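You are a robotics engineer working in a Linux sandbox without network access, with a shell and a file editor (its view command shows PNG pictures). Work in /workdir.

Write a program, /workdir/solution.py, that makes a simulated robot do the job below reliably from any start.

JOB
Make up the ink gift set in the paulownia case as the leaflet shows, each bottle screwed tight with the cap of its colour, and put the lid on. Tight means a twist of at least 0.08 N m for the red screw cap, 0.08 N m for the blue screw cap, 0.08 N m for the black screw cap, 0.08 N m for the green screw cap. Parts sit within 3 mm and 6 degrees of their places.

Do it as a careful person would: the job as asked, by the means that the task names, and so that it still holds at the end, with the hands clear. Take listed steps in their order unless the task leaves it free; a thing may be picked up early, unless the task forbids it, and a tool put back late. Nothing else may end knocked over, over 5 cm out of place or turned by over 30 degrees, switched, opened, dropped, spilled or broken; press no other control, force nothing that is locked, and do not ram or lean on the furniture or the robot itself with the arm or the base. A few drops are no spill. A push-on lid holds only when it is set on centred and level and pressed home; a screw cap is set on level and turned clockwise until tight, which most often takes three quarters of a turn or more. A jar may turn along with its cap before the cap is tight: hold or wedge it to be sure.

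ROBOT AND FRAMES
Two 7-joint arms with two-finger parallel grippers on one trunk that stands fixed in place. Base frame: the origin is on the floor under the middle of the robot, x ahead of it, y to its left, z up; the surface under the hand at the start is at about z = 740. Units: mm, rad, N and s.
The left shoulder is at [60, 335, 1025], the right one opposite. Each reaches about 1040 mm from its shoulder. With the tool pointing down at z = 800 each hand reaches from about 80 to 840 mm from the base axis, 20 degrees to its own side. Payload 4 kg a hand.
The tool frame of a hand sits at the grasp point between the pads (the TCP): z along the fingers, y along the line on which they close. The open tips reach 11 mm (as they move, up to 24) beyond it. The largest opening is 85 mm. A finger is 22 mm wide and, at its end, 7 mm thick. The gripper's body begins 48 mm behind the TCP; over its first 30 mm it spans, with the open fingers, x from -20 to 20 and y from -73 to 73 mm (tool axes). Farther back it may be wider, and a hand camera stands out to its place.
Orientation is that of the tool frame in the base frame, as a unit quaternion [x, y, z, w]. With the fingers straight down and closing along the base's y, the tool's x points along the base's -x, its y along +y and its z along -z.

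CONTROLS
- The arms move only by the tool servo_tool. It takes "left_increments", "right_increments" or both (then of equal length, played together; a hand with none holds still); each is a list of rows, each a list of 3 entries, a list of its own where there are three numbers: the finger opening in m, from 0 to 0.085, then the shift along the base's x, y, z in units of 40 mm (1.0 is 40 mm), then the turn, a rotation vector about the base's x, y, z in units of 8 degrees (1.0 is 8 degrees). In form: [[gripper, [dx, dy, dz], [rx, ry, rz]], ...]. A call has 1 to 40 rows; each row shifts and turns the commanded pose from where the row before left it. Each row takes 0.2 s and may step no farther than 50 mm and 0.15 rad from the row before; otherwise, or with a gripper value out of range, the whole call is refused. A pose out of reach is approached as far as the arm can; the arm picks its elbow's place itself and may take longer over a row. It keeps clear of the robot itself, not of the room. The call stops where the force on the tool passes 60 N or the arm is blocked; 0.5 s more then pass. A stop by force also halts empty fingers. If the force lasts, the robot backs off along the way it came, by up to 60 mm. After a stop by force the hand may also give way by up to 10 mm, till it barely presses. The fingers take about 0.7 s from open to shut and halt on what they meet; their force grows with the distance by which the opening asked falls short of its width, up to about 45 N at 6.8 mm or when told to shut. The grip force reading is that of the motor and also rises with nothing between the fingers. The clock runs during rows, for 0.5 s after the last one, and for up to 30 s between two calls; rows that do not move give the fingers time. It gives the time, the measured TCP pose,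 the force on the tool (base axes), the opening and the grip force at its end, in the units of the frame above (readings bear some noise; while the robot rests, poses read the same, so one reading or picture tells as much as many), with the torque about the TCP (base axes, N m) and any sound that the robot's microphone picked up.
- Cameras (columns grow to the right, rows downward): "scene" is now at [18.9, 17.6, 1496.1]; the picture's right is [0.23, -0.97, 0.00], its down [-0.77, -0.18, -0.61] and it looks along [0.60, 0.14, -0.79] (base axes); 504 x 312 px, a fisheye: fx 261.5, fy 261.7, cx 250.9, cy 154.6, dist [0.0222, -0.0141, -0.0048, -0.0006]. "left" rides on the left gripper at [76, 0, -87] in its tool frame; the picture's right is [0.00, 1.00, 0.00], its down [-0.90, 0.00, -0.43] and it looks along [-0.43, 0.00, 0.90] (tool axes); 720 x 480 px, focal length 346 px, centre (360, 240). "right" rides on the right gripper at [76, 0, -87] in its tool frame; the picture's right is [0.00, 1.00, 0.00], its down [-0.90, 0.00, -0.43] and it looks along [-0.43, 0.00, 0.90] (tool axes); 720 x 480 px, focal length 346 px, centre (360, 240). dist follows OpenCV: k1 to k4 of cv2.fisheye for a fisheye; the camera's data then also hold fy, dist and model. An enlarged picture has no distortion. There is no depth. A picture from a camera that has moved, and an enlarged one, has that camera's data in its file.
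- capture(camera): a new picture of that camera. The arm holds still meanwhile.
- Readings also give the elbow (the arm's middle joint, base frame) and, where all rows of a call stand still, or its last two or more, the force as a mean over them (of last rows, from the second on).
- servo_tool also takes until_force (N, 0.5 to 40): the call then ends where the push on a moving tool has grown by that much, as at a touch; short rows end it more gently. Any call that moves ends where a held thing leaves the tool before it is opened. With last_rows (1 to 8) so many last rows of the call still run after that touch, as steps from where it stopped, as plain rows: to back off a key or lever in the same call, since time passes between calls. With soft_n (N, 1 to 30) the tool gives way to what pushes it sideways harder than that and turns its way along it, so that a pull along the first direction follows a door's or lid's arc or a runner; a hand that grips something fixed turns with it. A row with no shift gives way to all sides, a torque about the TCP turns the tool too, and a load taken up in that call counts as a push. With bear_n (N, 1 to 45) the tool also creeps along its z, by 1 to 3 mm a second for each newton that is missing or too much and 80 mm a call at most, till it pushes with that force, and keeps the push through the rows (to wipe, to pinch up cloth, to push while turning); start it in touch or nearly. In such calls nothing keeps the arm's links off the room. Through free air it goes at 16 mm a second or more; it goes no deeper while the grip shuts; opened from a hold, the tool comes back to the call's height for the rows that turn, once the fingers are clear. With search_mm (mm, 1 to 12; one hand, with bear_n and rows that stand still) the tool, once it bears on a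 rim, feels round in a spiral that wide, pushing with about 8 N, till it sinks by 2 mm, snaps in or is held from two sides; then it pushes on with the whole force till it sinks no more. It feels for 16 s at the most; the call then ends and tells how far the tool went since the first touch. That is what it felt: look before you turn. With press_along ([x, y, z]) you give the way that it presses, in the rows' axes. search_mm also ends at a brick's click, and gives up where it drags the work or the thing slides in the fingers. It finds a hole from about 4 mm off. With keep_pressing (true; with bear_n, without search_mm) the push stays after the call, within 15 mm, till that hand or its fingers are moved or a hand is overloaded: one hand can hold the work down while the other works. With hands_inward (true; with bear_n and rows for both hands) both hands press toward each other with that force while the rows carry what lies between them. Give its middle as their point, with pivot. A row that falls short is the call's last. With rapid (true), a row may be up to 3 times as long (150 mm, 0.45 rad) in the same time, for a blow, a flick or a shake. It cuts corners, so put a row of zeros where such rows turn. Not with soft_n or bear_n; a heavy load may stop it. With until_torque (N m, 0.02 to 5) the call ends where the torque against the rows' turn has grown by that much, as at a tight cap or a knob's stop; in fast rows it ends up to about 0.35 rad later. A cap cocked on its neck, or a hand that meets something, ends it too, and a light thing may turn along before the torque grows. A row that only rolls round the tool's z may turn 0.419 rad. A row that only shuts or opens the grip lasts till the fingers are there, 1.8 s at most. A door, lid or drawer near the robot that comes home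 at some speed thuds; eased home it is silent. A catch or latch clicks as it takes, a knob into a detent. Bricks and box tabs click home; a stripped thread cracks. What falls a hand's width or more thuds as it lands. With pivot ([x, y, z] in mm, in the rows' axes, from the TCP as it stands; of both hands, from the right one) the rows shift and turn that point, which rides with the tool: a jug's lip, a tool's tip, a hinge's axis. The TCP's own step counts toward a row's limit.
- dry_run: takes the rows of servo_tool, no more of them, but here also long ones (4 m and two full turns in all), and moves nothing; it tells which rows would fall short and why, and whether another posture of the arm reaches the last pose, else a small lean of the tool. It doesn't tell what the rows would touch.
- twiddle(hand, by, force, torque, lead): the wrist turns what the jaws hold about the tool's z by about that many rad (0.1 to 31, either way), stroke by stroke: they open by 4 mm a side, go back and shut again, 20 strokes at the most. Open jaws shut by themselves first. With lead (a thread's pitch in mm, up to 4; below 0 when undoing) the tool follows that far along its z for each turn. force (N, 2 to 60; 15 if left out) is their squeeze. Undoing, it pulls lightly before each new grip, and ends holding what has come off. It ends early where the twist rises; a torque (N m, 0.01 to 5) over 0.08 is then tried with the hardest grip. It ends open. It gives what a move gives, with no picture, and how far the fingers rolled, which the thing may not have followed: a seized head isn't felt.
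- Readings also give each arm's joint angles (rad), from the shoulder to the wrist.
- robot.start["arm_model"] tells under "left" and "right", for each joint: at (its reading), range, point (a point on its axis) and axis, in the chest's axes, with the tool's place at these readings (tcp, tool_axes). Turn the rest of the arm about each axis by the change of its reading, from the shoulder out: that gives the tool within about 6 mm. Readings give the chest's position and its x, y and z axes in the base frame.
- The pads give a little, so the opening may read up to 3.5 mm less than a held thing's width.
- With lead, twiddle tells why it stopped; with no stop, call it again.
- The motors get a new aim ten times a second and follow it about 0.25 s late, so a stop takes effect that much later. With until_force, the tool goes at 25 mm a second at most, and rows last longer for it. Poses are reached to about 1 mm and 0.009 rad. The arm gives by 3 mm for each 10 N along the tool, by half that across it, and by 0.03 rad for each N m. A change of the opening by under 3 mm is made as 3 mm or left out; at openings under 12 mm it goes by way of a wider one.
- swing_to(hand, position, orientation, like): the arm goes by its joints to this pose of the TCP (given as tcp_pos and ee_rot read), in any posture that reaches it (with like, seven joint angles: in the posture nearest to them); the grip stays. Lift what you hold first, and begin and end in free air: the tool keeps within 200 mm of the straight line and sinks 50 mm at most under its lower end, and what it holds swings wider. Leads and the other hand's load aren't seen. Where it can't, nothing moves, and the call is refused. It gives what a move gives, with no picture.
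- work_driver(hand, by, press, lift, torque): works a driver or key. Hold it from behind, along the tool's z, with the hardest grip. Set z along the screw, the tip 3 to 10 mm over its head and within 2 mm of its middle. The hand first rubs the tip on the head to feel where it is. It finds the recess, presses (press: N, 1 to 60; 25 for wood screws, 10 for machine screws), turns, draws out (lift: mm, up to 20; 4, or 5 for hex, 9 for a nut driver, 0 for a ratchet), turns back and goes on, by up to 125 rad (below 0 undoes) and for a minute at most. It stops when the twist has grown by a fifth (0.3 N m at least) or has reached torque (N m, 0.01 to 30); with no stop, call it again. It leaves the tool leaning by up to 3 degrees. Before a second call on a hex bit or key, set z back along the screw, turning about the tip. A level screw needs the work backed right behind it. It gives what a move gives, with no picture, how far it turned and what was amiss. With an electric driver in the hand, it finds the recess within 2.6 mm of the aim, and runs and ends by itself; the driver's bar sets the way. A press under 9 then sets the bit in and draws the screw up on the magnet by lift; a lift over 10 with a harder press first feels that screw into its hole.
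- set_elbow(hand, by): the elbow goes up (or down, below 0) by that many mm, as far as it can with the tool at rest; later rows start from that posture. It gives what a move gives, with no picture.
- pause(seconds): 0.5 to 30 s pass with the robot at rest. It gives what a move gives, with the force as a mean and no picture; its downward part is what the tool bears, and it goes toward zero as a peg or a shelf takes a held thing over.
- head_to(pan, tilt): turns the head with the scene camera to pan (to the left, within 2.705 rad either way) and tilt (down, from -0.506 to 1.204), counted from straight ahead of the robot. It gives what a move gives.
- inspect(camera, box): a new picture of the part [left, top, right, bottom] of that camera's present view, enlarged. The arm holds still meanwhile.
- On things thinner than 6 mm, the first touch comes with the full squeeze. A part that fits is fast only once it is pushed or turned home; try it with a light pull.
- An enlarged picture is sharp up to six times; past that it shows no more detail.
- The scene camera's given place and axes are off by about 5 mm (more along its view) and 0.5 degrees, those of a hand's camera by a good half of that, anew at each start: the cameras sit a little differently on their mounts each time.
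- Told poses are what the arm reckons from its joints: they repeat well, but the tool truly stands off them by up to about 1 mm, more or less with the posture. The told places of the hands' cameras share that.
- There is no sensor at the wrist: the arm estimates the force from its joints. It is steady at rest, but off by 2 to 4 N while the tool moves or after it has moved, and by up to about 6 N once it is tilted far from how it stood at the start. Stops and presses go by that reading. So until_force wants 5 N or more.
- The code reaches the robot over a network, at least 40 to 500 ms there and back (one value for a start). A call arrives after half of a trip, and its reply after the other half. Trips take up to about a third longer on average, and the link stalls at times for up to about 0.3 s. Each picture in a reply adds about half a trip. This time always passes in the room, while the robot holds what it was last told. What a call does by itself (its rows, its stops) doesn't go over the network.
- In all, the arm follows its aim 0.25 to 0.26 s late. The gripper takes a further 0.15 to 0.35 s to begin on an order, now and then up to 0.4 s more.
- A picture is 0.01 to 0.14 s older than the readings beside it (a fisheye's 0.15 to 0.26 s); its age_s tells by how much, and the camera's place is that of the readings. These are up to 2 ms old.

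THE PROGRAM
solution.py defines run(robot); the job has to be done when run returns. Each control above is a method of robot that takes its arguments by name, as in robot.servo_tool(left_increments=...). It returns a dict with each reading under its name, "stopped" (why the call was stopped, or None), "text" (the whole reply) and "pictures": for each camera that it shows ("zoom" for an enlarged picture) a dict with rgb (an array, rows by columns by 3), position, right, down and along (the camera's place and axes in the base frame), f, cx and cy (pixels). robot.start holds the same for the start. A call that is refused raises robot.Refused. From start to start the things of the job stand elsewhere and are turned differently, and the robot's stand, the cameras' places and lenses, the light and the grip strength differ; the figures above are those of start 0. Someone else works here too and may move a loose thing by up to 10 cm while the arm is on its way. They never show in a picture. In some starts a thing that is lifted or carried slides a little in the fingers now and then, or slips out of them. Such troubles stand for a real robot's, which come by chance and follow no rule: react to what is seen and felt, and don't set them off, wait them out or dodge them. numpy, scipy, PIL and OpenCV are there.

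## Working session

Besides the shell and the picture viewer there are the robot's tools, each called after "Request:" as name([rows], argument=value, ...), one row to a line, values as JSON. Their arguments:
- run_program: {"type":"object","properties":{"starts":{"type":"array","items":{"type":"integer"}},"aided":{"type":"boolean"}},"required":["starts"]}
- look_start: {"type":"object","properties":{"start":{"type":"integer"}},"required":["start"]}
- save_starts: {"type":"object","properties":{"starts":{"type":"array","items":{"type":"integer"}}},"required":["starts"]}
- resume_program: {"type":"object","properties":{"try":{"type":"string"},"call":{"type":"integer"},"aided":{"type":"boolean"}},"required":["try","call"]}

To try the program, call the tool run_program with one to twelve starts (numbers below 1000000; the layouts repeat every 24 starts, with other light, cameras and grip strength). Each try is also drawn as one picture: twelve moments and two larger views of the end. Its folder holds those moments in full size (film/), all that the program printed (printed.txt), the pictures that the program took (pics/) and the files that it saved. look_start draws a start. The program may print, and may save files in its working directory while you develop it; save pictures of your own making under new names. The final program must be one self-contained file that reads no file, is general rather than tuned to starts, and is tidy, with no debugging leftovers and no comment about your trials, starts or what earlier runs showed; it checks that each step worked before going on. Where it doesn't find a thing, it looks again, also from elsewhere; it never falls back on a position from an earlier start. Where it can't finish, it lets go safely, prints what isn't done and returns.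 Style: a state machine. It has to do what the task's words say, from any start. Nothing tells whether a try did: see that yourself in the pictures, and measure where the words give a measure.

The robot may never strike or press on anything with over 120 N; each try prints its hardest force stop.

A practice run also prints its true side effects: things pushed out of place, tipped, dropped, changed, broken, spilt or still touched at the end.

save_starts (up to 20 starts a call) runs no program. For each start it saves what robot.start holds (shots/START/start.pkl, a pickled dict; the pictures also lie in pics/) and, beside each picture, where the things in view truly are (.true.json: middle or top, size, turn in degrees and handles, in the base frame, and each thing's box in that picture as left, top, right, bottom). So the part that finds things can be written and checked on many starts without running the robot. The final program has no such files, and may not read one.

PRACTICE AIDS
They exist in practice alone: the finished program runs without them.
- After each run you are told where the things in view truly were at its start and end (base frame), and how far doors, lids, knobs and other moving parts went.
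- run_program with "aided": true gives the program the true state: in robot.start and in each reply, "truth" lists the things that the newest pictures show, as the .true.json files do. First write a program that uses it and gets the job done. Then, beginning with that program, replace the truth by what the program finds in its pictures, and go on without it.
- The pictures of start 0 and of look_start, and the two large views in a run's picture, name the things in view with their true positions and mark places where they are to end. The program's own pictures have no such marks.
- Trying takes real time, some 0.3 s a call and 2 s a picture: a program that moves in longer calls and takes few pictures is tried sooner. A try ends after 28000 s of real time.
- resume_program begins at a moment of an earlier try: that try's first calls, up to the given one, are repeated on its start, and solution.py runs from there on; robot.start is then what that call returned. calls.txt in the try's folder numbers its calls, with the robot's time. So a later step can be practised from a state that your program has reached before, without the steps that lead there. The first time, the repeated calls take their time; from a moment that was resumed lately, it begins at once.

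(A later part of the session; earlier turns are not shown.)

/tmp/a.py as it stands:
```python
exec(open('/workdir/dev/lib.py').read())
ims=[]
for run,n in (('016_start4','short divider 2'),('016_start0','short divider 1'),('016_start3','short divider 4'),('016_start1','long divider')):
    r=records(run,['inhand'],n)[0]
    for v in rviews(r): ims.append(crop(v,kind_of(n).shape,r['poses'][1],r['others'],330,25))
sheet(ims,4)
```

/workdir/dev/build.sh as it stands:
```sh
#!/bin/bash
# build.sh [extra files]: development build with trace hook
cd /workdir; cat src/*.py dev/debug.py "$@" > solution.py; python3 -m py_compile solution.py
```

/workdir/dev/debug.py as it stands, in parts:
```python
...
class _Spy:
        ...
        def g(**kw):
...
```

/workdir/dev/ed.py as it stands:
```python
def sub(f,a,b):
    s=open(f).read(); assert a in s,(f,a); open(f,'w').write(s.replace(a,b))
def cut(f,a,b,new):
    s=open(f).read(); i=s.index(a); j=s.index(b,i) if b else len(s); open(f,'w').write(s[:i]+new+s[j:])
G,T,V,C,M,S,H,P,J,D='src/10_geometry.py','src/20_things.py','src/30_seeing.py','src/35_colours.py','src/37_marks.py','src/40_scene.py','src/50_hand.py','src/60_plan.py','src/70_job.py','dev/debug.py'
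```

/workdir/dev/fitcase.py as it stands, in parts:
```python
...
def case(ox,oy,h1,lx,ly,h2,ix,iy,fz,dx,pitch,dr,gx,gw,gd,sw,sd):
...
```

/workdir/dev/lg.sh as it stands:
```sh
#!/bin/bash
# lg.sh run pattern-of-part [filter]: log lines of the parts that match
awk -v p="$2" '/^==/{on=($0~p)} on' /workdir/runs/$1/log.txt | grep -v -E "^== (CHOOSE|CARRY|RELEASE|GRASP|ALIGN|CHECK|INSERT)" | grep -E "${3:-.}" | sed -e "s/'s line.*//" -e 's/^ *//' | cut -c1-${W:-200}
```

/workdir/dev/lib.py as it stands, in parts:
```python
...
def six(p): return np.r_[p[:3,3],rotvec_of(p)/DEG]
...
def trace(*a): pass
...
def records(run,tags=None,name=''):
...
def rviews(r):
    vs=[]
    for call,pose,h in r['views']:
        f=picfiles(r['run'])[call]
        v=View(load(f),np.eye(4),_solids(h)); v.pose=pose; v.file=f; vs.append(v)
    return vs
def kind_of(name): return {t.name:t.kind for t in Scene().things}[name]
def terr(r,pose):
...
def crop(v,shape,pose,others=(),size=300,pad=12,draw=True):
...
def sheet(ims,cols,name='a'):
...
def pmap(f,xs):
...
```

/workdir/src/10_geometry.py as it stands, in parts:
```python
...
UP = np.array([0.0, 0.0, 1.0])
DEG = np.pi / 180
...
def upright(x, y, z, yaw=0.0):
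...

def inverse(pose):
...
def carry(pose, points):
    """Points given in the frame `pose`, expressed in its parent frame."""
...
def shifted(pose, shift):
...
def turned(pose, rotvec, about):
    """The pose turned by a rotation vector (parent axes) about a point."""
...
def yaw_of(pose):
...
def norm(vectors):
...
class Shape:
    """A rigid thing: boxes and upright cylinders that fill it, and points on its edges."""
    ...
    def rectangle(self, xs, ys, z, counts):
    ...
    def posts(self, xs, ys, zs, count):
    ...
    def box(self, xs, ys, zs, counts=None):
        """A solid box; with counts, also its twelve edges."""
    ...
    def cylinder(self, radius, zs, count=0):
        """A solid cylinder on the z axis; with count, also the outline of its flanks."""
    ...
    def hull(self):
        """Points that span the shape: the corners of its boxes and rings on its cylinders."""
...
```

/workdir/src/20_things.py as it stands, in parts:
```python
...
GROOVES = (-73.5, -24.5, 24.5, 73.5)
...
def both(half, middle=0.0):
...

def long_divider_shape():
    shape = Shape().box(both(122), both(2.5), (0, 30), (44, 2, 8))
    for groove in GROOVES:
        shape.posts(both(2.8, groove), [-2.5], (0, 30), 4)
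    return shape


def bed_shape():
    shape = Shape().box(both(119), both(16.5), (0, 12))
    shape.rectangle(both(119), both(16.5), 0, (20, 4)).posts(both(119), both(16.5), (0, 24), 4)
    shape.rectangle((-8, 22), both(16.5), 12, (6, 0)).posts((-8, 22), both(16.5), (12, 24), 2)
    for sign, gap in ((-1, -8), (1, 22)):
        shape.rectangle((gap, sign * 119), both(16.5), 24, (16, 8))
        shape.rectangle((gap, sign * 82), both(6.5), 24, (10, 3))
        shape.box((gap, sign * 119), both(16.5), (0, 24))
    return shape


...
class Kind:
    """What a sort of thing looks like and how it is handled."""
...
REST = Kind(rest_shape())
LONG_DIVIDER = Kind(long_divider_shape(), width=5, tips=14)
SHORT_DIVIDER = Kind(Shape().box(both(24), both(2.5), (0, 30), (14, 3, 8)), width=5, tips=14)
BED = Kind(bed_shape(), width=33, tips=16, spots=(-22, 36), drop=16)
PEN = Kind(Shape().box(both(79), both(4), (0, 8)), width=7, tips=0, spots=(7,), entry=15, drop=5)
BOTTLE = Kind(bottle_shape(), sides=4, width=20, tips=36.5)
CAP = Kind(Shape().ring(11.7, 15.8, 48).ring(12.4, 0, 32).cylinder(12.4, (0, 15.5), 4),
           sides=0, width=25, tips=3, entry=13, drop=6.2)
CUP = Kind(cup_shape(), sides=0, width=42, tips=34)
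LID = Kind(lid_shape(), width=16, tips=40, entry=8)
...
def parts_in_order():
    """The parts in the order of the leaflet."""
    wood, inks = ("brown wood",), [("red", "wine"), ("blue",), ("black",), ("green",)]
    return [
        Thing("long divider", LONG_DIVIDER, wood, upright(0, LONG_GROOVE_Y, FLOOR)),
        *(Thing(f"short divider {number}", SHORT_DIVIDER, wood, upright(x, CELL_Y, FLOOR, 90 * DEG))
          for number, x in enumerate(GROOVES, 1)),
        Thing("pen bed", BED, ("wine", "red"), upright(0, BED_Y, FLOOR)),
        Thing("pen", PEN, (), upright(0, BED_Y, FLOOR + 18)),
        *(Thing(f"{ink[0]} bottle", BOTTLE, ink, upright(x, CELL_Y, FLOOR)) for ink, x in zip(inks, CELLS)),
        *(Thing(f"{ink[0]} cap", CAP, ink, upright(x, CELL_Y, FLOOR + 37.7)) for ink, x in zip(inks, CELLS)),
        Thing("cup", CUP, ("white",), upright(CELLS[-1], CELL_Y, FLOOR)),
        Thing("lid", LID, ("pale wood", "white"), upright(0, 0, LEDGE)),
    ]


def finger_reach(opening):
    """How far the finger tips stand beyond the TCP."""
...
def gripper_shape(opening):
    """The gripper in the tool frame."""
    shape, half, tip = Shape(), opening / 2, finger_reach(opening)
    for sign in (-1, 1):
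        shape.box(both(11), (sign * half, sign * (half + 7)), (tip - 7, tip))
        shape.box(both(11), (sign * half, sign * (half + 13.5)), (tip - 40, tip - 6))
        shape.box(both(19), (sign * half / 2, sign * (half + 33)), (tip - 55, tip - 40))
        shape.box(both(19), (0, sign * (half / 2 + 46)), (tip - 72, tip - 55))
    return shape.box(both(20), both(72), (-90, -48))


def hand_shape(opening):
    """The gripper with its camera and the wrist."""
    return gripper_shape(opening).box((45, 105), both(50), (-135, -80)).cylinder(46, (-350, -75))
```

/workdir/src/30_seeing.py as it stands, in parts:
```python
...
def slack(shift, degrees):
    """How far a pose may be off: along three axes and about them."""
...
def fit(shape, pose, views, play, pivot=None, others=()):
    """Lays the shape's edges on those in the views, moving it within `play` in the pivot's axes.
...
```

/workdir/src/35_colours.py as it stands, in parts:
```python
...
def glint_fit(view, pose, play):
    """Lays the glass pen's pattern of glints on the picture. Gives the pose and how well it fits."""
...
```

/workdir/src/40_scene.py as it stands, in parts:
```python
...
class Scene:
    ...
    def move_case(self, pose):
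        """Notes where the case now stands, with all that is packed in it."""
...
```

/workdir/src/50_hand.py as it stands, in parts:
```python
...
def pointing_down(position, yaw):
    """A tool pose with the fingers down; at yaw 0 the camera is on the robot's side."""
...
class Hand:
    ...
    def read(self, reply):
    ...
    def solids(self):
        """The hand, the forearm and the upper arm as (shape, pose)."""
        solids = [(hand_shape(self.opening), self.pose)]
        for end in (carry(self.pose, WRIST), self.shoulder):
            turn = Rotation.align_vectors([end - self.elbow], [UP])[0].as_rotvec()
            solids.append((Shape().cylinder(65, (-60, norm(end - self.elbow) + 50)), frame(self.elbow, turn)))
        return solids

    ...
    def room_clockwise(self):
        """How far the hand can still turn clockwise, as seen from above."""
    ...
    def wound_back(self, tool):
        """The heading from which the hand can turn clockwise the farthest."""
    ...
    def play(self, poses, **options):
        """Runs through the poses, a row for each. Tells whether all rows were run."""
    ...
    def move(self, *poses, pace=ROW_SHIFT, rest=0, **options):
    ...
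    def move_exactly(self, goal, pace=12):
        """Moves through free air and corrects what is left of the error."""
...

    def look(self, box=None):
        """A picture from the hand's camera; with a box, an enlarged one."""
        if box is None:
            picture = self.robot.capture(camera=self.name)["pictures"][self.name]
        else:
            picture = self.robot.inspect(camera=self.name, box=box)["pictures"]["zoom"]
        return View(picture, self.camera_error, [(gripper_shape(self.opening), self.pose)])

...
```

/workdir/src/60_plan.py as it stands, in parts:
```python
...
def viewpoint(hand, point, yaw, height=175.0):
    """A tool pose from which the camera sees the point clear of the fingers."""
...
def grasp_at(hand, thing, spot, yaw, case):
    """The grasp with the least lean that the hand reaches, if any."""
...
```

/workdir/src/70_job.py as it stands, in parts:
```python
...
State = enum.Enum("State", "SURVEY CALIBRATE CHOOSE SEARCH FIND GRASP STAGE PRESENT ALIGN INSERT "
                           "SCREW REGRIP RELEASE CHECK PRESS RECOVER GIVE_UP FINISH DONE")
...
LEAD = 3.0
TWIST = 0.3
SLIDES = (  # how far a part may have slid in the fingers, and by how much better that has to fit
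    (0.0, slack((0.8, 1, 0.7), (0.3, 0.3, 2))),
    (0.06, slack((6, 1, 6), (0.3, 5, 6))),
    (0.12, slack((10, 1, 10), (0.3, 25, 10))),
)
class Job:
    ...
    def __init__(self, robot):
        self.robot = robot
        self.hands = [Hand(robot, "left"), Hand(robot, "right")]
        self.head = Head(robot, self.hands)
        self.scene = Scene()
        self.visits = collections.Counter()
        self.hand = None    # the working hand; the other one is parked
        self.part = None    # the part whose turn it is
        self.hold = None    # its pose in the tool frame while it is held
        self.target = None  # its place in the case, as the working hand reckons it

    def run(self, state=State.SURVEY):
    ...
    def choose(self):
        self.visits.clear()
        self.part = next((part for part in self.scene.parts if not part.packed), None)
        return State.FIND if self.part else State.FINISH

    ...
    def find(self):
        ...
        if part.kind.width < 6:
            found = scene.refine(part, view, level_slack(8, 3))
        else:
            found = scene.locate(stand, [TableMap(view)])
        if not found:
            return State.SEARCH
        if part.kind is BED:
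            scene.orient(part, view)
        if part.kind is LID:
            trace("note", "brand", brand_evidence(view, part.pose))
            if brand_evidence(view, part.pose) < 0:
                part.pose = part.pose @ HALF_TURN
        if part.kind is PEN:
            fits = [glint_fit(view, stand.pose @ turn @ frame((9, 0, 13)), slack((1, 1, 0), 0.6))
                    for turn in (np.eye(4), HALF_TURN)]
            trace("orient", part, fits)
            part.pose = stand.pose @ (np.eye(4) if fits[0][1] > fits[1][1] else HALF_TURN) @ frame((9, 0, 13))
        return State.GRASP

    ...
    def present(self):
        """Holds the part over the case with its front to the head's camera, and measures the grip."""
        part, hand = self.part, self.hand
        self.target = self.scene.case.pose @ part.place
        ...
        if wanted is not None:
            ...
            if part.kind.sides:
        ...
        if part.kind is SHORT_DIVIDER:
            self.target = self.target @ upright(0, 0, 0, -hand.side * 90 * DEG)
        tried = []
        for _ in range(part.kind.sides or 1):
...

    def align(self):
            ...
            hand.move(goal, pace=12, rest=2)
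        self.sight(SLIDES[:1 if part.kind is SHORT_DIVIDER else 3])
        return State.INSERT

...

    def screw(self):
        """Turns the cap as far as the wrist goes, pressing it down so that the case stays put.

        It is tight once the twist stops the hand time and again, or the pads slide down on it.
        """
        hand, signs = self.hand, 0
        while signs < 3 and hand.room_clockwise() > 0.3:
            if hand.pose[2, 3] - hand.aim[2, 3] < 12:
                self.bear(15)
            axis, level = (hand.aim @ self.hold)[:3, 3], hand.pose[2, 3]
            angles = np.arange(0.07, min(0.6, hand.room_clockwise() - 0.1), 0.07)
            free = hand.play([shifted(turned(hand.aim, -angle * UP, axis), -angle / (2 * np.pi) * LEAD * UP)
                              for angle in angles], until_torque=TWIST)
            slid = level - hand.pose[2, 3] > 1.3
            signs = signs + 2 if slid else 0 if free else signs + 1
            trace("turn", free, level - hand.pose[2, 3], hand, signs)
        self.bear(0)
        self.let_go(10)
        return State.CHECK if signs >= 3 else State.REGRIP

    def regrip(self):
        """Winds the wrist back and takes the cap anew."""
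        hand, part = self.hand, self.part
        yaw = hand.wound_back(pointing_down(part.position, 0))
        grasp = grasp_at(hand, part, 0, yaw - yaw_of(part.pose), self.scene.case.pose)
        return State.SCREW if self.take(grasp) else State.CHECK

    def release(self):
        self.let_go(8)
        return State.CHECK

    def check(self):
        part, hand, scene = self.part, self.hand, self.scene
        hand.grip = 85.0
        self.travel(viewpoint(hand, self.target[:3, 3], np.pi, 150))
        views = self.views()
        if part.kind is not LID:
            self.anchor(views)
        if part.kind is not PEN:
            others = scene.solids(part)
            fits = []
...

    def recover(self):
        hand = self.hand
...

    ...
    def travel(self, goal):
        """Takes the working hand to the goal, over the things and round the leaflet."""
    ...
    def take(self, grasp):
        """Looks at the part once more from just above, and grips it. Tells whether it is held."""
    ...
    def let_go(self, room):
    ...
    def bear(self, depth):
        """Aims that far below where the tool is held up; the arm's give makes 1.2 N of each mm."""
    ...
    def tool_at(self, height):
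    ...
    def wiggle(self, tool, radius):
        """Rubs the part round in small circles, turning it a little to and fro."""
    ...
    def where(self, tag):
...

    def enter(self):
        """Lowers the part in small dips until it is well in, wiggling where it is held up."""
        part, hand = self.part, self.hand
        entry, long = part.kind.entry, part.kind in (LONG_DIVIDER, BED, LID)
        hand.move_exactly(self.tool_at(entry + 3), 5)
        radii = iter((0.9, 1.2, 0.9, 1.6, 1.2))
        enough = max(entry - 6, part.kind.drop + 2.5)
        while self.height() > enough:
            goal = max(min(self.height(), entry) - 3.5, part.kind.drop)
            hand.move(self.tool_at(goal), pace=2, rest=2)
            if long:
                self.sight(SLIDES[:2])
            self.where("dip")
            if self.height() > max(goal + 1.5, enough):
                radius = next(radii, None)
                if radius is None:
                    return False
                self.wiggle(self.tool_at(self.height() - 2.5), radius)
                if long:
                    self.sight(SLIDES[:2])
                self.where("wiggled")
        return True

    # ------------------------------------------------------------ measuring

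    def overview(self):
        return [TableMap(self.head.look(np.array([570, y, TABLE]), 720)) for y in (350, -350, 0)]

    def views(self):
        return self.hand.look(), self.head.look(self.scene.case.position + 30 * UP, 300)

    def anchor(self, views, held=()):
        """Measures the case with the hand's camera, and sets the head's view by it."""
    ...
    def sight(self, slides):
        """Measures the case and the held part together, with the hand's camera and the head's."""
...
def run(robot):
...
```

View /workdir/view/a.jpg

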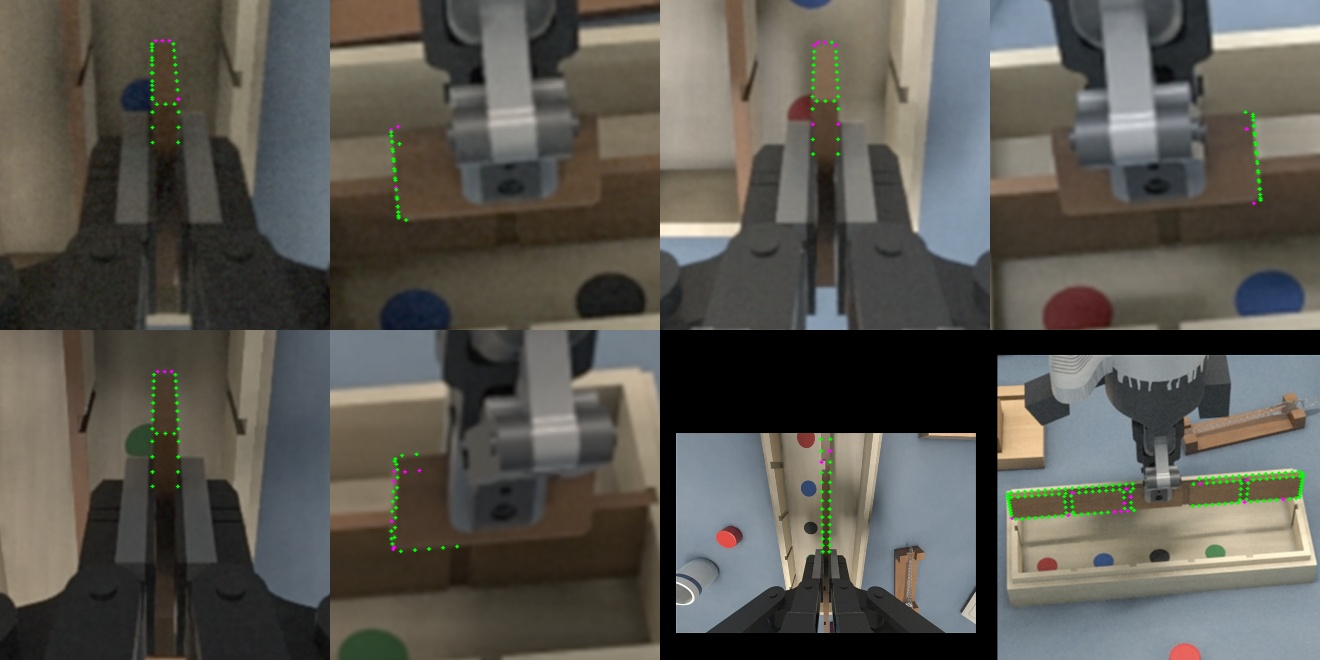

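```bash
cd /workdir && python3 - <<'EOF'
exec(open('dev/ed.py').read())
cut(T,"def long_divider_shape():","def bed_shape():",'''def divider_shape(half, count, grooves=()):
    shape = Shape().box(both(half), both(2.5), (0, 30)).posts(both(half), both(2.5), (2, 30), 12)
    shape.rectangle(both(half), both(2.5), 30, (count, 3)).rectangle(both(half - 2), both(2.5), 0, (count, 0))
    for groove in grooves:
        shape.posts(both(2.8, groove), [-2.5], (0, 30), 4)
    return shape


''')
sub(T,"Kind(long_divider_shape(),","Kind(divider_shape(122, 44, GROOVES),")
sub(T,"Kind(Shape().box(both(24), both(2.5), (0, 30), (14, 3, 8)),","Kind(divider_shape(24, 28),")
sub(T,"shape.box(both(19), (sign * half / 2,","shape.box(both(15), (sign * half / 2,")
sub(T,"shape.box(both(19), (0, sign * (half / 2 + 46)), (tip - 72, tip - 55))","shape.box(both(14), (0, sign * (half / 2 + 50)), (tip - 95, tip - 55))\n        shape.box(both(19), (0, sign * (half / 2 + 30)), (tip - 72, tip - 45))")
sub(T,"shape.box(both(20), both(72), (-90, -48))","shape.box(both(20), both(42), (-90, -48))")
sub(T,"    return gripper_shape(opening).box(","    shape = gripper_shape(opening).box(both(20), both(72), (-90, -48))\n    return shape.box(")
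sub(H,"solids = [(hand_shape(self.opening), self.pose)]","solids = [(gripper_shape(self.opening), self.pose), (WRIST_SHAPE, self.pose)]")
cut(T,"def hand_shape(opening):",None,'''def hand_shape(opening):
    """The gripper with its camera and the wrist."""
    return gripper_shape(opening).box((45, 105), both(50), (-135, -80)).cylinder(46, (-350, -75))


''')
sub(H,"solids = [(gripper_shape(self.opening), self.pose), (WRIST_SHAPE, self.pose)]","solids = [(hand_shape(self.opening), self.pose)]")
sub('dev/lib.py',"v.pose=pose; v.file=f; vs.append(v)","""v.pose=pose; v.file=f; vs.append(v)
        for i,(s,p) in enumerate(v.hiders):
            if len(s.boxes)>8: o=2*min(abs(s.boxes[0][:,1])); v.hiders[i]=((hand_shape if s.cylinders else gripper_shape)(o),p)""")
sub('/tmp/a.py',"    for v in rviews(r): ims.append(crop(v,kind_of(n).shape,r['poses'][1],","    vs=rviews(r); p,s=fit(kind_of(n).shape,r['guess'],vs,SLIDES[1][1]*(1,1,1,1,1,.1),r['pivot'],r['others'])\n    for v in vs[1:]: ims.append(crop(v,kind_of(n).shape,p,")
sub('/tmp/a.py',"'long divider'","'short divider 3'")
EOF
export OMP_NUM_THREADS=1 OPENBLAS_NUM_THREADS=1; python3 dev/t_slide.py short,long; python3 /tmp/a.py
```

```text
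('short', 'skip', '016_start4', 'short divider 2', array([ 0.14, -2.92, -0.77]))
('long', 'skip', '016_start1', 'long divider', array([0.93, 0.33, 3.86]))
short steady 23 err>0.8: 1 >1.5: 1 >3: 0 ref share min/med 0.78 0.88 bad: share-ref [0.04]
short slid 46 err>0.8: 11 >1.5: 5 >3: 0 ref share min/med 0.78 0.88 bad: share-ref [-0.08  0.01  0.03  0.03  0.05]
long steady 5 err>0.8: 0 >1.5: 0 >3: 0 ref share min/med 0.76 0.80 bad: share-ref []
long slid 10 err>0.8: 2 >1.5: 0 >3: 0 ref share min/med 0.76 0.80 bad: share-ref []
```

View /workdir/view/a.jpg

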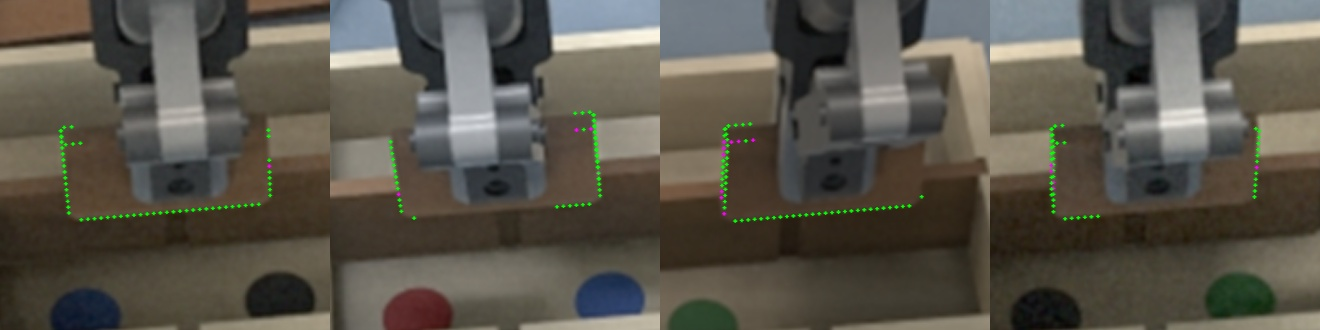

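```bash
cd /workdir && W=120 dev/lg.sh 016_start4 '(PRESENT|ALIGN|INSERT) blue cap' 'inhand|dip|wigg' | sed -n '4,12p;22,30p'; echo;  W=120 dev/lg.sh 016_start5 '(ALIGN|INSERT) black bottle' 'inhand|dip|wigg|down'; echo; W=120 dev/lg.sh 016_start5 '(ALIGN|INSERT) long' 'anchor|dip|wigg|down';  echo; W=120 dev/lg.sh 016_start2 '(ALIGN|INSERT|CHECK) short divider 1' 'anchor|inhand|dip|wigg|down|seated'
```

```text
inhand [-0.19 0.26 0.11 0.01 0.00 -0.00] 0.50 T:[-0.10 -0.73 -0.91] yaw 49.7 tilt 0 d319
inhand [0.31 0.26 1.06 0.01 -3.64 -0.00] 0.65 T:[0.14 -0.73 -1.75] yaw 49.7 tilt 0 d321
inhand [0.24 0.16 1.22 0.00 -5.03 -0.00] 0.68 T:[-0.03 -0.64 -1.87] yaw 49.7 tilt 0 d323
dip 13.40 [0.67 0.40 13.3 0.57 0.07 0.24] [-1.70 -0.50 6.90] [0.25 -0.14 0.02]
wiggled 13.39 [0.58 0.34 13.3 0.45 -0.16 0.34] [-0.90 -1.00 4.70] [0.15 -0.07 0.10]
dip 13.30 [0.73 0.40 13.2 0.57 -0.05 0.35] [-0.60 0.10 7.60] [0.20 -0.06 0.08]
wiggled 13.25 [0.47 -0.01 13.2 0.34 0.07 0.24] [-0.10 -0.90 4.10] [0.37 0.10 0.05]
dip 13.25 [0.63 0.19 13.2 0.34 -0.05 0.23] [-0.80 -1.30 7.00] [0.36 0.14 0.05]
wiggled 13.24 [0.38 -0.07 13.2 0.22 -0.16 0.23] [0.00 -2.30 3.90] [0.40 0.12 0.10]
inhand [0.40 0.27 0.02 -0.00 -0.17 -0.00] 0.66 T:[0.58 -0.90 -1.48] yaw 50.7 tilt 3 d335
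inhand [-0.24 0.16 -1.30 0.01 2.50 -0.00] 0.67 T:[0.08 -0.80 -0.26] yaw 50.7 tilt 3 d337
dip 9.98 [-0.05 -0.55 9.89 0.34 0.18 0.13] [1.40 -0.50 1.70] [0.19 0.11 0.05]
dip 7.14 [0.21 -0.41 7.09 0.22 0.07 0.24] [1.50 0.50 3.50] [0.08 0.20 0.08]

inhand [-0.13 0.33 -0.03 0.00 -0.04 -0.49] 0.77 T:[2.30 0.82 -3.23] yaw -0.3 tilt 1 d258
inhand [-0.10 0.36 -0.05 -0.01 -0.24 -0.66] 0.77 T:[2.34 0.87 -3.20] yaw -0.1 tilt 1 d260
inhand [-0.10 0.36 -0.04 -0.02 -0.25 -0.69] 0.77 T:[2.34 0.88 -3.21] yaw -0.1 tilt 1 d262
dip 28.24 [0.41 0.44 28.1 0.23 0.06 0.05] [-1.10 -0.90 1.40] [-0.05 -0.01 -0.03]
dip 28.12 [0.30 0.40 28.0 0.10 0.15 0.05] [-1.40 -0.80 6.10] [0.04 0.08 -0.02]
wiggled 28.03 [0.31 0.57 27.9 -0.03 0.25 -0.41] [-2.10 -1.60 4.70] [0.33 -0.11 -0.04]
dip 28.06 [0.33 0.54 27.9 -0.14 0.23 -0.41] [-2.10 -1.80 6.60] [0.35 -0.09 -0.04]
wiggled 28.27 [0.46 0.94 28.0 0.31 0.29 -0.29] [-0.60 -1.20 5.30] [0.36 -0.33 -0.02]
dip 28.06 [0.49 0.79 27.9 0.08 0.26 -0.29] [-1.90 -1.10 7.40] [0.27 -0.17 0.01]
wiggled 28.06 [0.43 0.14 27.9 -0.14 0.23 -0.52] [-1.10 -1.70 3.80] [0.32 -0.02 -0.23]
dip 28.06 [0.43 0.14 27.9 -0.14 0.23 -0.52] [-1.40 -1.40 5.40] [0.21 0.04 -0.23]
wiggled 25.88 [0.44 -0.32 25.8 -0.02 0.14 -0.29] [-3.00 -0.10 0.60] [-0.04 -0.26 0.00]
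dip 22.18 [0.44 -0.22 22.1 -0.02 0.14 -0.29] [-2.90 -0.20 0.80] [-0.01 -0.39 0.06]
down -2.07 [0.62 -0.32 -2.18 -0.03 0.25 -0.41] [-4.10 -2.00 2.00] [0.28 -0.25 -0.05]

anchor [0.00 -0.00 -0.78 0.00 0.00 0.02] 0.97 d010
anchor [-0.00 0.34 -0.63 -0.00 0.00 0.01] 0.98 d017
dip 30.02 [1.36 1.03 29.8 0.34 -0.10 -0.34] [-3.70 -2.20 5.40] [0.07 -0.45 -0.08]
anchor [-0.09 0.56 -0.62 -0.00 0.00 0.04] 0.96 d022
wiggled 30.22 [1.36 0.99 29.9 0.07 -0.14 -0.36] [-4.50 -0.50 6.40] [0.08 -0.45 -0.06]
anchor [0.03 -0.01 -0.60 0.00 0.00 -0.00] 0.96 d027
dip 30.18 [1.33 1.10 29.9 0.20 -0.13 -0.36] [-4.00 -1.80 6.00] [0.12 -0.46 -0.04]
anchor [0.56 0.07 -0.56 0.00 0.00 0.01] 0.96 d032
wiggled 30.53 [1.58 0.68 29.9 0.16 -0.31 -0.51] [-2.90 -2.90 5.00] [0.14 -0.33 -0.11]
anchor [-0.06 0.08 -0.56 0.00 0.01 0.00] 0.98 d037
dip 30.53 [1.55 0.74 29.9 0.28 -0.29 -0.51] [-3.90 -2.40 6.90] [0.19 -0.30 -0.10]
anchor [0.25 0.38 -0.65 -0.00 0.01 0.15] 0.96 d042
wiggled 30.64 [1.57 0.63 29.9 0.14 -0.34 -0.39] [-3.60 -0.30 3.90] [0.12 -0.46 -0.05]
anchor [0.09 -0.01 -0.62 -0.00 0.01 0.00] 0.98 d047
dip 30.67 [1.57 0.72 29.9 0.30 -0.36 -0.41] [-3.60 -1.40 5.20] [0.20 -0.47 -0.04]
anchor [0.72 -0.72 -0.76 -0.02 -0.00 -0.36] 0.98 d052
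wiggled 28.84 [-0.10 0.38 27.9 0.04 -0.43 -0.01] [-2.60 -1.90 1.50] [0.38 -0.32 0.02]
anchor [-0.04 0.06 -0.79 -0.01 0.00 0.01] 0.96 d057
dip 26.59 [0.09 0.69 25.6 0.11 -0.45 0.00] [-2.80 -1.20 1.10] [0.20 -0.42 0.11]
anchor [0.17 0.20 -0.58 -0.01 0.00 0.02] 0.96 d062
dip 24.09 [0.29 0.67 23.1 0.07 -0.44 -0.03] [-2.30 -1.70 1.10] [0.27 -0.26 0.08]
down 1.05 [0.58 1.08 0.44 0.23 -0.28 -0.03] [-3.90 -0.80 5.00] [0.32 -0.19 0.03]

anchor [-0.09 -0.47 1.18 -0.00 -0.02 0.01] 0.98 d041
inhand [0.48 1.24 -0.06 0.03 -0.04 0.02] 0.77 T:[0.12 -0.43 1.93] yaw -0.3 tilt 1 d042
dip 29.33 [0.08 0.18 29.3 0.15 -0.17 0.20] [-1.20 1.50 4.00] [-0.23 -0.43 0.16]
wiggled 29.23 [0.54 -0.39 29.1 0.04 -0.40 0.08] [-0.40 2.30 2.90] [-0.15 -0.34 0.02]
dip 29.13 [0.54 -0.39 29.0 0.04 -0.40 0.08] [-2.60 2.70 5.30] [-0.12 -0.37 0.04]
wiggled 26.78 [0.31 -0.09 26.8 0.04 -0.06 0.31] [-1.50 -0.60 -0.20] [0.18 -0.26 0.18]
dip 23.68 [0.31 -0.09 23.7 0.04 -0.06 0.20] [-0.40 0.50 0.50] [-0.12 0.01 0.24]
down 0.98 [0.30 0.21 0.96 0.04 -0.06 0.20] [-1.70 0.90 8.50] [-0.05 0.13 0.06]
anchor [0.96 0.25 1.01 0.00 0.01 -0.37] 0.97 d044
seated [0.32 0.33 0.25 0.09 0.19 0.35] 0.88 T:[1.02 -0.05 1.26] yaw 0.0 tilt 0 d045
seated [0.10 0.43 1.11 0.43 -0.46 0.49] 0.94 T:[0.63 -0.03 2.12] yaw 0.2 tilt 0 d047
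```

```bash
cd /workdir && cat > dev/t_seat.py <<'EOF'
exec(open('/workdir/dev/lib.py').read())
def one(run):
    out=[]
    for r in records(run,['seated']):
        kind=kind_of(r['name']); vs=rviews(r); g=r['guess']; oth=[o for o in r['others'] if norm(o[1][:2,3]-g[:2,3])<125]
        a,sa=fit(kind.shape,g,vs,slack(1.2,1.5),None,oth)
        b,sb=fit(kind.shape,shifted(g,9*UP),vs,slack((1.2,1.2,12),(1,3,1.5)),None,oth)
        c,sc=fit(kind.shape,shifted(g,6*UP),vs,slack(1.2,1.5),None,oth)
        e,t=terr(r,a)
        out.append((r['name'].rstrip(' 1234').split()[-1] if 'divider' not in r['name'] else r['name'][:5],run[-1],sa,six(inverse(g)@a)[2],sb,six(inverse(g)@b)[2],sc,t['centre'][2],six(inverse(g)@c)[2]))
    return out
res=sum(pmap(one,[f'016_start{k}' for k in range(6)]),[])
for n in dict.fromkeys(r[0] for r in res):
    a=np.array([r[2:] for r in res if r[0]==n]); q=lambda x:np.percentile(x,[0,50,100])
    print(n,'share',q(a[:,0]),'z',q(a[:,1]),'wide gain',q(a[:,2]-a[:,0]),'wide z',q(a[:,3]),'false',q(a[:,4]),q(a[:,6]))
for r in res:
    if r[0]=='cap': print('%s %.2f %.1f %.2f %.1f T%d |'%(r[1],*r[2:6],r[7]),end=' ')
EOF
export OMP_NUM_THREADS=1 OPENBLAS_NUM_THREADS=1; python3 dev/t_seat.py
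```

```text
long  share [0.83 0.94 0.95] z [-0.16 -0.09  0.02] wide gain [-0.    0.    0.01] wide z [-0.16 -0.09  0.03] false [0.51 0.71 0.77] [3.97 4.08 4.86]
short share [0.85 0.95 1.  ] z [-0.16 -0.02  0.39] wide gain [-0.04  0.    0.01] wide z [-3.26  0.51  3.42] false [0.67 0.8  0.9 ] [4.26 5.19 5.44]
bed share [0.89 0.91 0.94] z [-0.29 -0.2  -0.16] wide gain [-0.01 -0.    0.  ] wide z [-0.31 -0.2  -0.16] false [0.49 0.51 0.64] [4.67 5.66 6.  ]
bottle share [0.68 0.72 0.82] z [-0.1   0.61  0.95] wide gain [-0.13 -0.01  0.06] wide z [0.38 0.94 1.92] false [0.5  0.6  0.71] [4.14 5.09 5.73]
cap share [0.35 0.65 0.79] z [0.2  0.8  2.12] wide gain [-0.02  0.07  0.34] wide z [-1.49  1.2   6.55] false [0.41 0.57 0.86] [3.6  5.09 6.48]
cup share [0.91 0.93 0.95] z [-0.02  0.11  0.26] wide gain [-0.01 -0.    0.  ] wide z [-0.01  0.12  0.28] false [0.51 0.53 0.56] [4.32 4.66 4.91]
0 0.70 0.6 0.71 0.8 T791 | 0 0.67 0.8 0.67 1.0 T791 | 0 0.68 0.6 0.68 0.7 T791 | 0 0.65 0.8 0.74 1.4 T770 | 1 0.70 1.0 0.76 1.9 T791 | 1 0.68 0.8 0.76 1.2 T791 | 1 0.76 2.1 0.84 3.1 T793 | 1 0.51 1.1 0.76 6.1 T770 | 2 0.70 1.0 0.71 1.2 T791 | 2 0.59 0.6 0.65 1.2 T791 | 2 0.74 0.9 0.81 2.0 T792 | 2 0.62 0.4 0.73 1.0 T770 | 3 0.66 0.8 0.67 0.9 T791 | 3 0.65 0.6 0.66 0.8 T791 | 3 0.35 0.2 0.36 -1.5 T799 | 3 0.70 0.7 0.69 0.9 T770 | 4 0.79 0.8 0.79 1.0 T791 | 4 0.61 1.1 0.72 2.1 T792 | 4 0.50 0.6 0.80 5.5 T796 | 4 0.42 1.4 0.76 6.6 T770 | 5 0.56 1.5 0.71 3.1 T793 | 5 0.55 1.1 0.62 2.1 T792 | 5 0.76 0.7 0.74 1.0 T792 | 5 0.44 0.6 0.68 6.3 T770 | 
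```

```bash
cd /workdir && for s in 1 5; do W=120 dev/lg.sh 016_start$s '(ALIGN|INSERT|SCREW|REGRIP) green cap' '==|inhand|dip|wigg|turn|refine'; done; W=120 dev/lg.sh 016_start5 '(SCREW|REGRIP) red cap' '==|inhand|dip|wigg|turn|refine'
```

```text
inhand [-0.20 0.13 0.01 0.01 0.02 0.00] 0.71 T:[-0.32 -0.43 43.0] yaw 0.8 tilt 0 d326
inhand [-0.18 0.14 0.06 0.01 0.69 -0.00] 0.72 T:[-0.25 -0.45 42.9] yaw 0.8 tilt 0 d328
inhand [-0.15 0.13 0.04 0.01 0.93 -0.00] 0.75 T:[-0.21 -0.44 42.9] yaw 0.8 tilt 0 d330
dip 9.33 [-0.23 0.55 9.29 -0.17 -0.02 0.33] [-1.40 -2.30 0.80] [0.25 -0.25 -0.02]
dip 7.14 [-0.42 0.83 7.09 -0.19 0.09 0.33] [-1.70 -0.30 0.90] [-0.13 -0.27 0.00]
== SCREW green cap call 606 t 1055
turn True 1.30 1.40 [526.9 -89.9 806.7] 22.40 0.01 0
== REGRIP green cap call 615 t 1073
refine [-1.50 -4.18 0.34 0.00 -0.00 0.00] 0.59 T:[4.36 1.52 18.1] yaw -127.7 tilt 0 d332
inhand [0.19 -0.29 0.26 0.01 -0.01 0.00] 0.67 T:[0.36 1.17 43.1] yaw -1.0 tilt 0 d371
inhand [0.20 -0.35 0.21 0.01 -0.67 0.00] 0.73 T:[0.33 1.23 43.1] yaw -1.0 tilt 0 d373
inhand [0.18 -0.36 0.20 0.01 -0.93 0.01] 0.72 T:[0.30 1.24 43.1] yaw -1.0 tilt 0 d375
dip 9.50 [0.76 -0.16 9.45 -0.03 0.24 -0.24] [1.00 0.70 0.80] [-0.14 0.06 -0.04]
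dip 6.90 [0.24 0.23 6.85 -0.03 0.24 -0.24] [0.00 1.40 3.50] [-0.24 -0.07 -0.08]
== SCREW green cap call 660 t 1247
turn True 1.80 1.18 [533.7 60.0 806.1] 17.00 0.06 2
turn False 0.10 0.71 [532.2 58.9 805.1] 0.40 -0.04 3
== SCREW red cap call 445 t 792
== REGRIP red cap call 453 t 808
refine [0.32 0.03 0.05 -0.00 -0.00 0.00] 0.79 T:[0.39 0.34 -1.07] yaw -112.0 tilt 0 d311
== SCREW red cap call 459 t 825
== REGRIP red cap call 474 t 858
refine [0.25 -1.04 0.23 -0.00 0.00 0.00] 0.67 T:[1.37 1.71 -3.41] yaw -113.5 tilt 0 d312
== SCREW red cap call 481 t 877
turn False 2.30 5.71 [530.3 198.3 805.5] -0.10 -0.08 2
turn False -0.10 5.55 [531.3 198.8 805.5] 0.20 -0.08 3
```

```bash
cd /workdir
python3 - <<'EOF'
exec(open('dev/ed.py').read())
sub(T,"FLOOR + 37.7","FLOOR + 38.5")
sub(T,"entry=13, drop=6.2","entry=12, drop=6")
sub(T,"width=7, tips=0, spots=(7,), entry=15, drop=5","width=7, tips=-4, spots=(7,), entry=17, drop=9")
sub(J,"TWIST = 0.3\n","""TWIST = 0.28
PECKS = ((0, 0), (0, 0), (1, 0), (-1, 0), (0, 1), (0, -1), (1.5, 1.5), (-1.5, -1.5), (1.5, -1.5), (-1.5, 1.5))
""")
sub(J,"""        self.target = None  #""","""        self.tight = 0      # in how many grips running a cap has been felt tight
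        self.target = None  #""")
sub(J,"""        self.visits.clear()
""","""        self.visits.clear()
        self.tight = 0
""")
sub(J,"""            self.target = self.target @ upright(0, 0, 0, -hand.side * 90 * DEG)
""","""            self.target = shifted(self.target, (-120, 0, 20)) @ upright(0, 0, 0, -hand.side * 115 * DEG)
""")
sub(J,"""        self.sight(SLIDES[:1 if part.kind is SHORT_DIVIDER else 3])""","""        self.sight(SLIDES[:1 if part.kind is SHORT_DIVIDER else 2])""")
cut(J,"    def screw(self):","    def recover(self):",'''    def screw(self):
        """Turns the cap as far as the wrist goes, pressing it down so that the case stays put.

        It is tight once the twist stops the hand time and again, or the pads slide down on it.
        """
        hand, signs = self.hand, 0
        while signs < 2 and hand.room_clockwise() > 0.3:
            if hand.pose[2, 3] - hand.aim[2, 3] < 5:
                self.bear(7)
            axis, level = (hand.aim @ self.hold)[:3, 3], hand.pose[2, 3]
            angles = np.arange(0.07, min(0.6, hand.room_clockwise() - 0.1), 0.07)
            free = hand.play([shifted(turned(hand.aim, -angle * UP, axis), -angle / (2 * np.pi) * LEAD * UP)
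                              for angle in angles], until_torque=TWIST)
            slid = level - hand.pose[2, 3] > 1.3
            signs = 2 if slid else 0 if free else signs + 1
            trace("turn", free, level - hand.pose[2, 3], hand, signs)
        self.tight = self.tight + 1 if signs == 2 else 0
        self.bear(0)
        return State.RELEASE

    def regrip(self):
        """Winds the wrist back and takes the cap anew."""
        hand, part = self.hand, self.part
        yaw = np.pi if self.tight else hand.wound_back(pointing_down(part.position, 0))
        grasp = grasp_at(hand, part, 0, yaw - yaw_of(part.pose), self.scene.case.pose)
        return State.SCREW if self.take(grasp) else State.CHECK

    def release(self):
        self.let_go(8)
        return State.CHECK

    def check(self):
        """Looks whether the part sits in its place."""
        part, hand = self.part, self.hand
        hand.grip = 85.0
        self.travel(viewpoint(hand, self.target[:3, 3], np.pi, 150))
        views = self.views()
        self.anchor(views, [(part.shape, self.target)])
        if part.kind is PEN:
            pose, merit = glint_fit(views[0], self.target, slack((8, 6, 0), 3))
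            trace("note", "pen", inverse(self.target) @ pose, merit)
            return self.pack()
        others = self.scene.solids(part)
        _, seated_share = fit(part.shape, self.target, views, slack(1.2, 1.5), others=others)
        trace("seated", views, part, self.target, _, seated_share, others)
        pose, share = fit(part.shape, shifted(self.target, 9 * UP), views, slack((1.2, 1.2, 12), (1, 4, 1.5)),
                          others=others)
        trace("seated", views, part, self.target, pose, share, others)
        raised = pose[2, 3] - self.target[2, 3]
        if part.kind is CAP:
            part.pose = shifted(self.target, raised * UP)
            return self.pack() if self.tight >= 2 and raised < 2.5 else State.REGRIP
        if seated_share > 0.6 and (raised < 2.5 or share < seated_share + 0.07):
            return self.pack()
        return State.PRESS

    def press(self):
        """Presses the part home with the finger tips, and feels how high it then stands."""
        part, hand = self.part, self.hand
        hand.grip = 30.0 if part.kind is CUP else 0.0
        height, gaps = part.shape.hull()[:, 2].max() + finger_reach(hand.grip), []
        for spot in (0, -100, 100) if part.kind is LONG_DIVIDER else (-22, 100, -100) if part.kind is BED else (0,):
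            top = pointing_down(carry(self.target, (spot, 0, height)), np.pi)
            self.travel(shifted(top, 35 * UP))
            hand.move(shifted(top, -22 * UP), pace=5, until_force=35)
            gaps.append(hand.pose[2, 3] - top[2, 3])
            hand.move(shifted(top, 35 * UP), pace=12)
        trace("note", "pressed", gaps)
        return self.pack() if max(np.abs(gaps[-2:])) < 2.5 else State.CHECK

    def pack(self):
        self.part.packed = True
        self.scene.move_case(self.scene.case.pose)
        return State.CHOOSE

''')
cut(J,"    def enter(self):","    # ------------------------------------------------------------ measuring",'''    def enter(self):
        """Tries the place, and then spots around it, until the part goes in."""
        hand, above = self.hand, self.part.kind.entry + 3
        hand.move_exactly(self.tool_at(above), 5)
        for miss in PECKS:
            hand.move(shifted(self.tool_at(above), (*miss, 0)), pace=4)
            if self.dip(np.r_[miss, 0]):
                return True
            hand.make_up_error()
        return False

    def dip(self, miss):
        """Lowers the part bit by bit until it is well in, with one wiggle where it is held up."""
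        hand, kind = self.hand, self.part.kind
        enough, wiggled = max(kind.entry - 6, kind.drop + 2.5), False
        while self.height() > enough:
            goal = max(min(self.height(), kind.entry) - 3.5, kind.drop)
            hand.move(shifted(self.tool_at(goal), miss), pace=2, rest=2)
            if kind in (LONG_DIVIDER, BED, LID):
                self.sight(SLIDES[:2])
            self.where("dip")
            if self.height() > max(goal + 1.5, enough):
                if wiggled:
                    return False
                self.wiggle(shifted(hand.aim, (hand.pose[2, 3] - hand.aim[2, 3] - 1.5) * UP), 1.1)
                wiggled = True
                self.where("wiggled")
        return True

''')
sub(H,"    def look(self, box=None):",'''    def make_up_error(self):
        """Lets the next move make up for how far the tool is sideways off its aim."""
        self.aim = shifted(self.pose, (self.aim[2, 3] - self.pose[2, 3]) * UP)

    def look(self, box=None):''')
sub(J,"""        self.anchor(views, [(part.shape, self.target)])
""","""        if part.kind is LID:
            return State.PRESS
        self.anchor(views, [(part.shape, self.target)])
""")
EOF
dev/build.sh
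```

```text
(no output)
```

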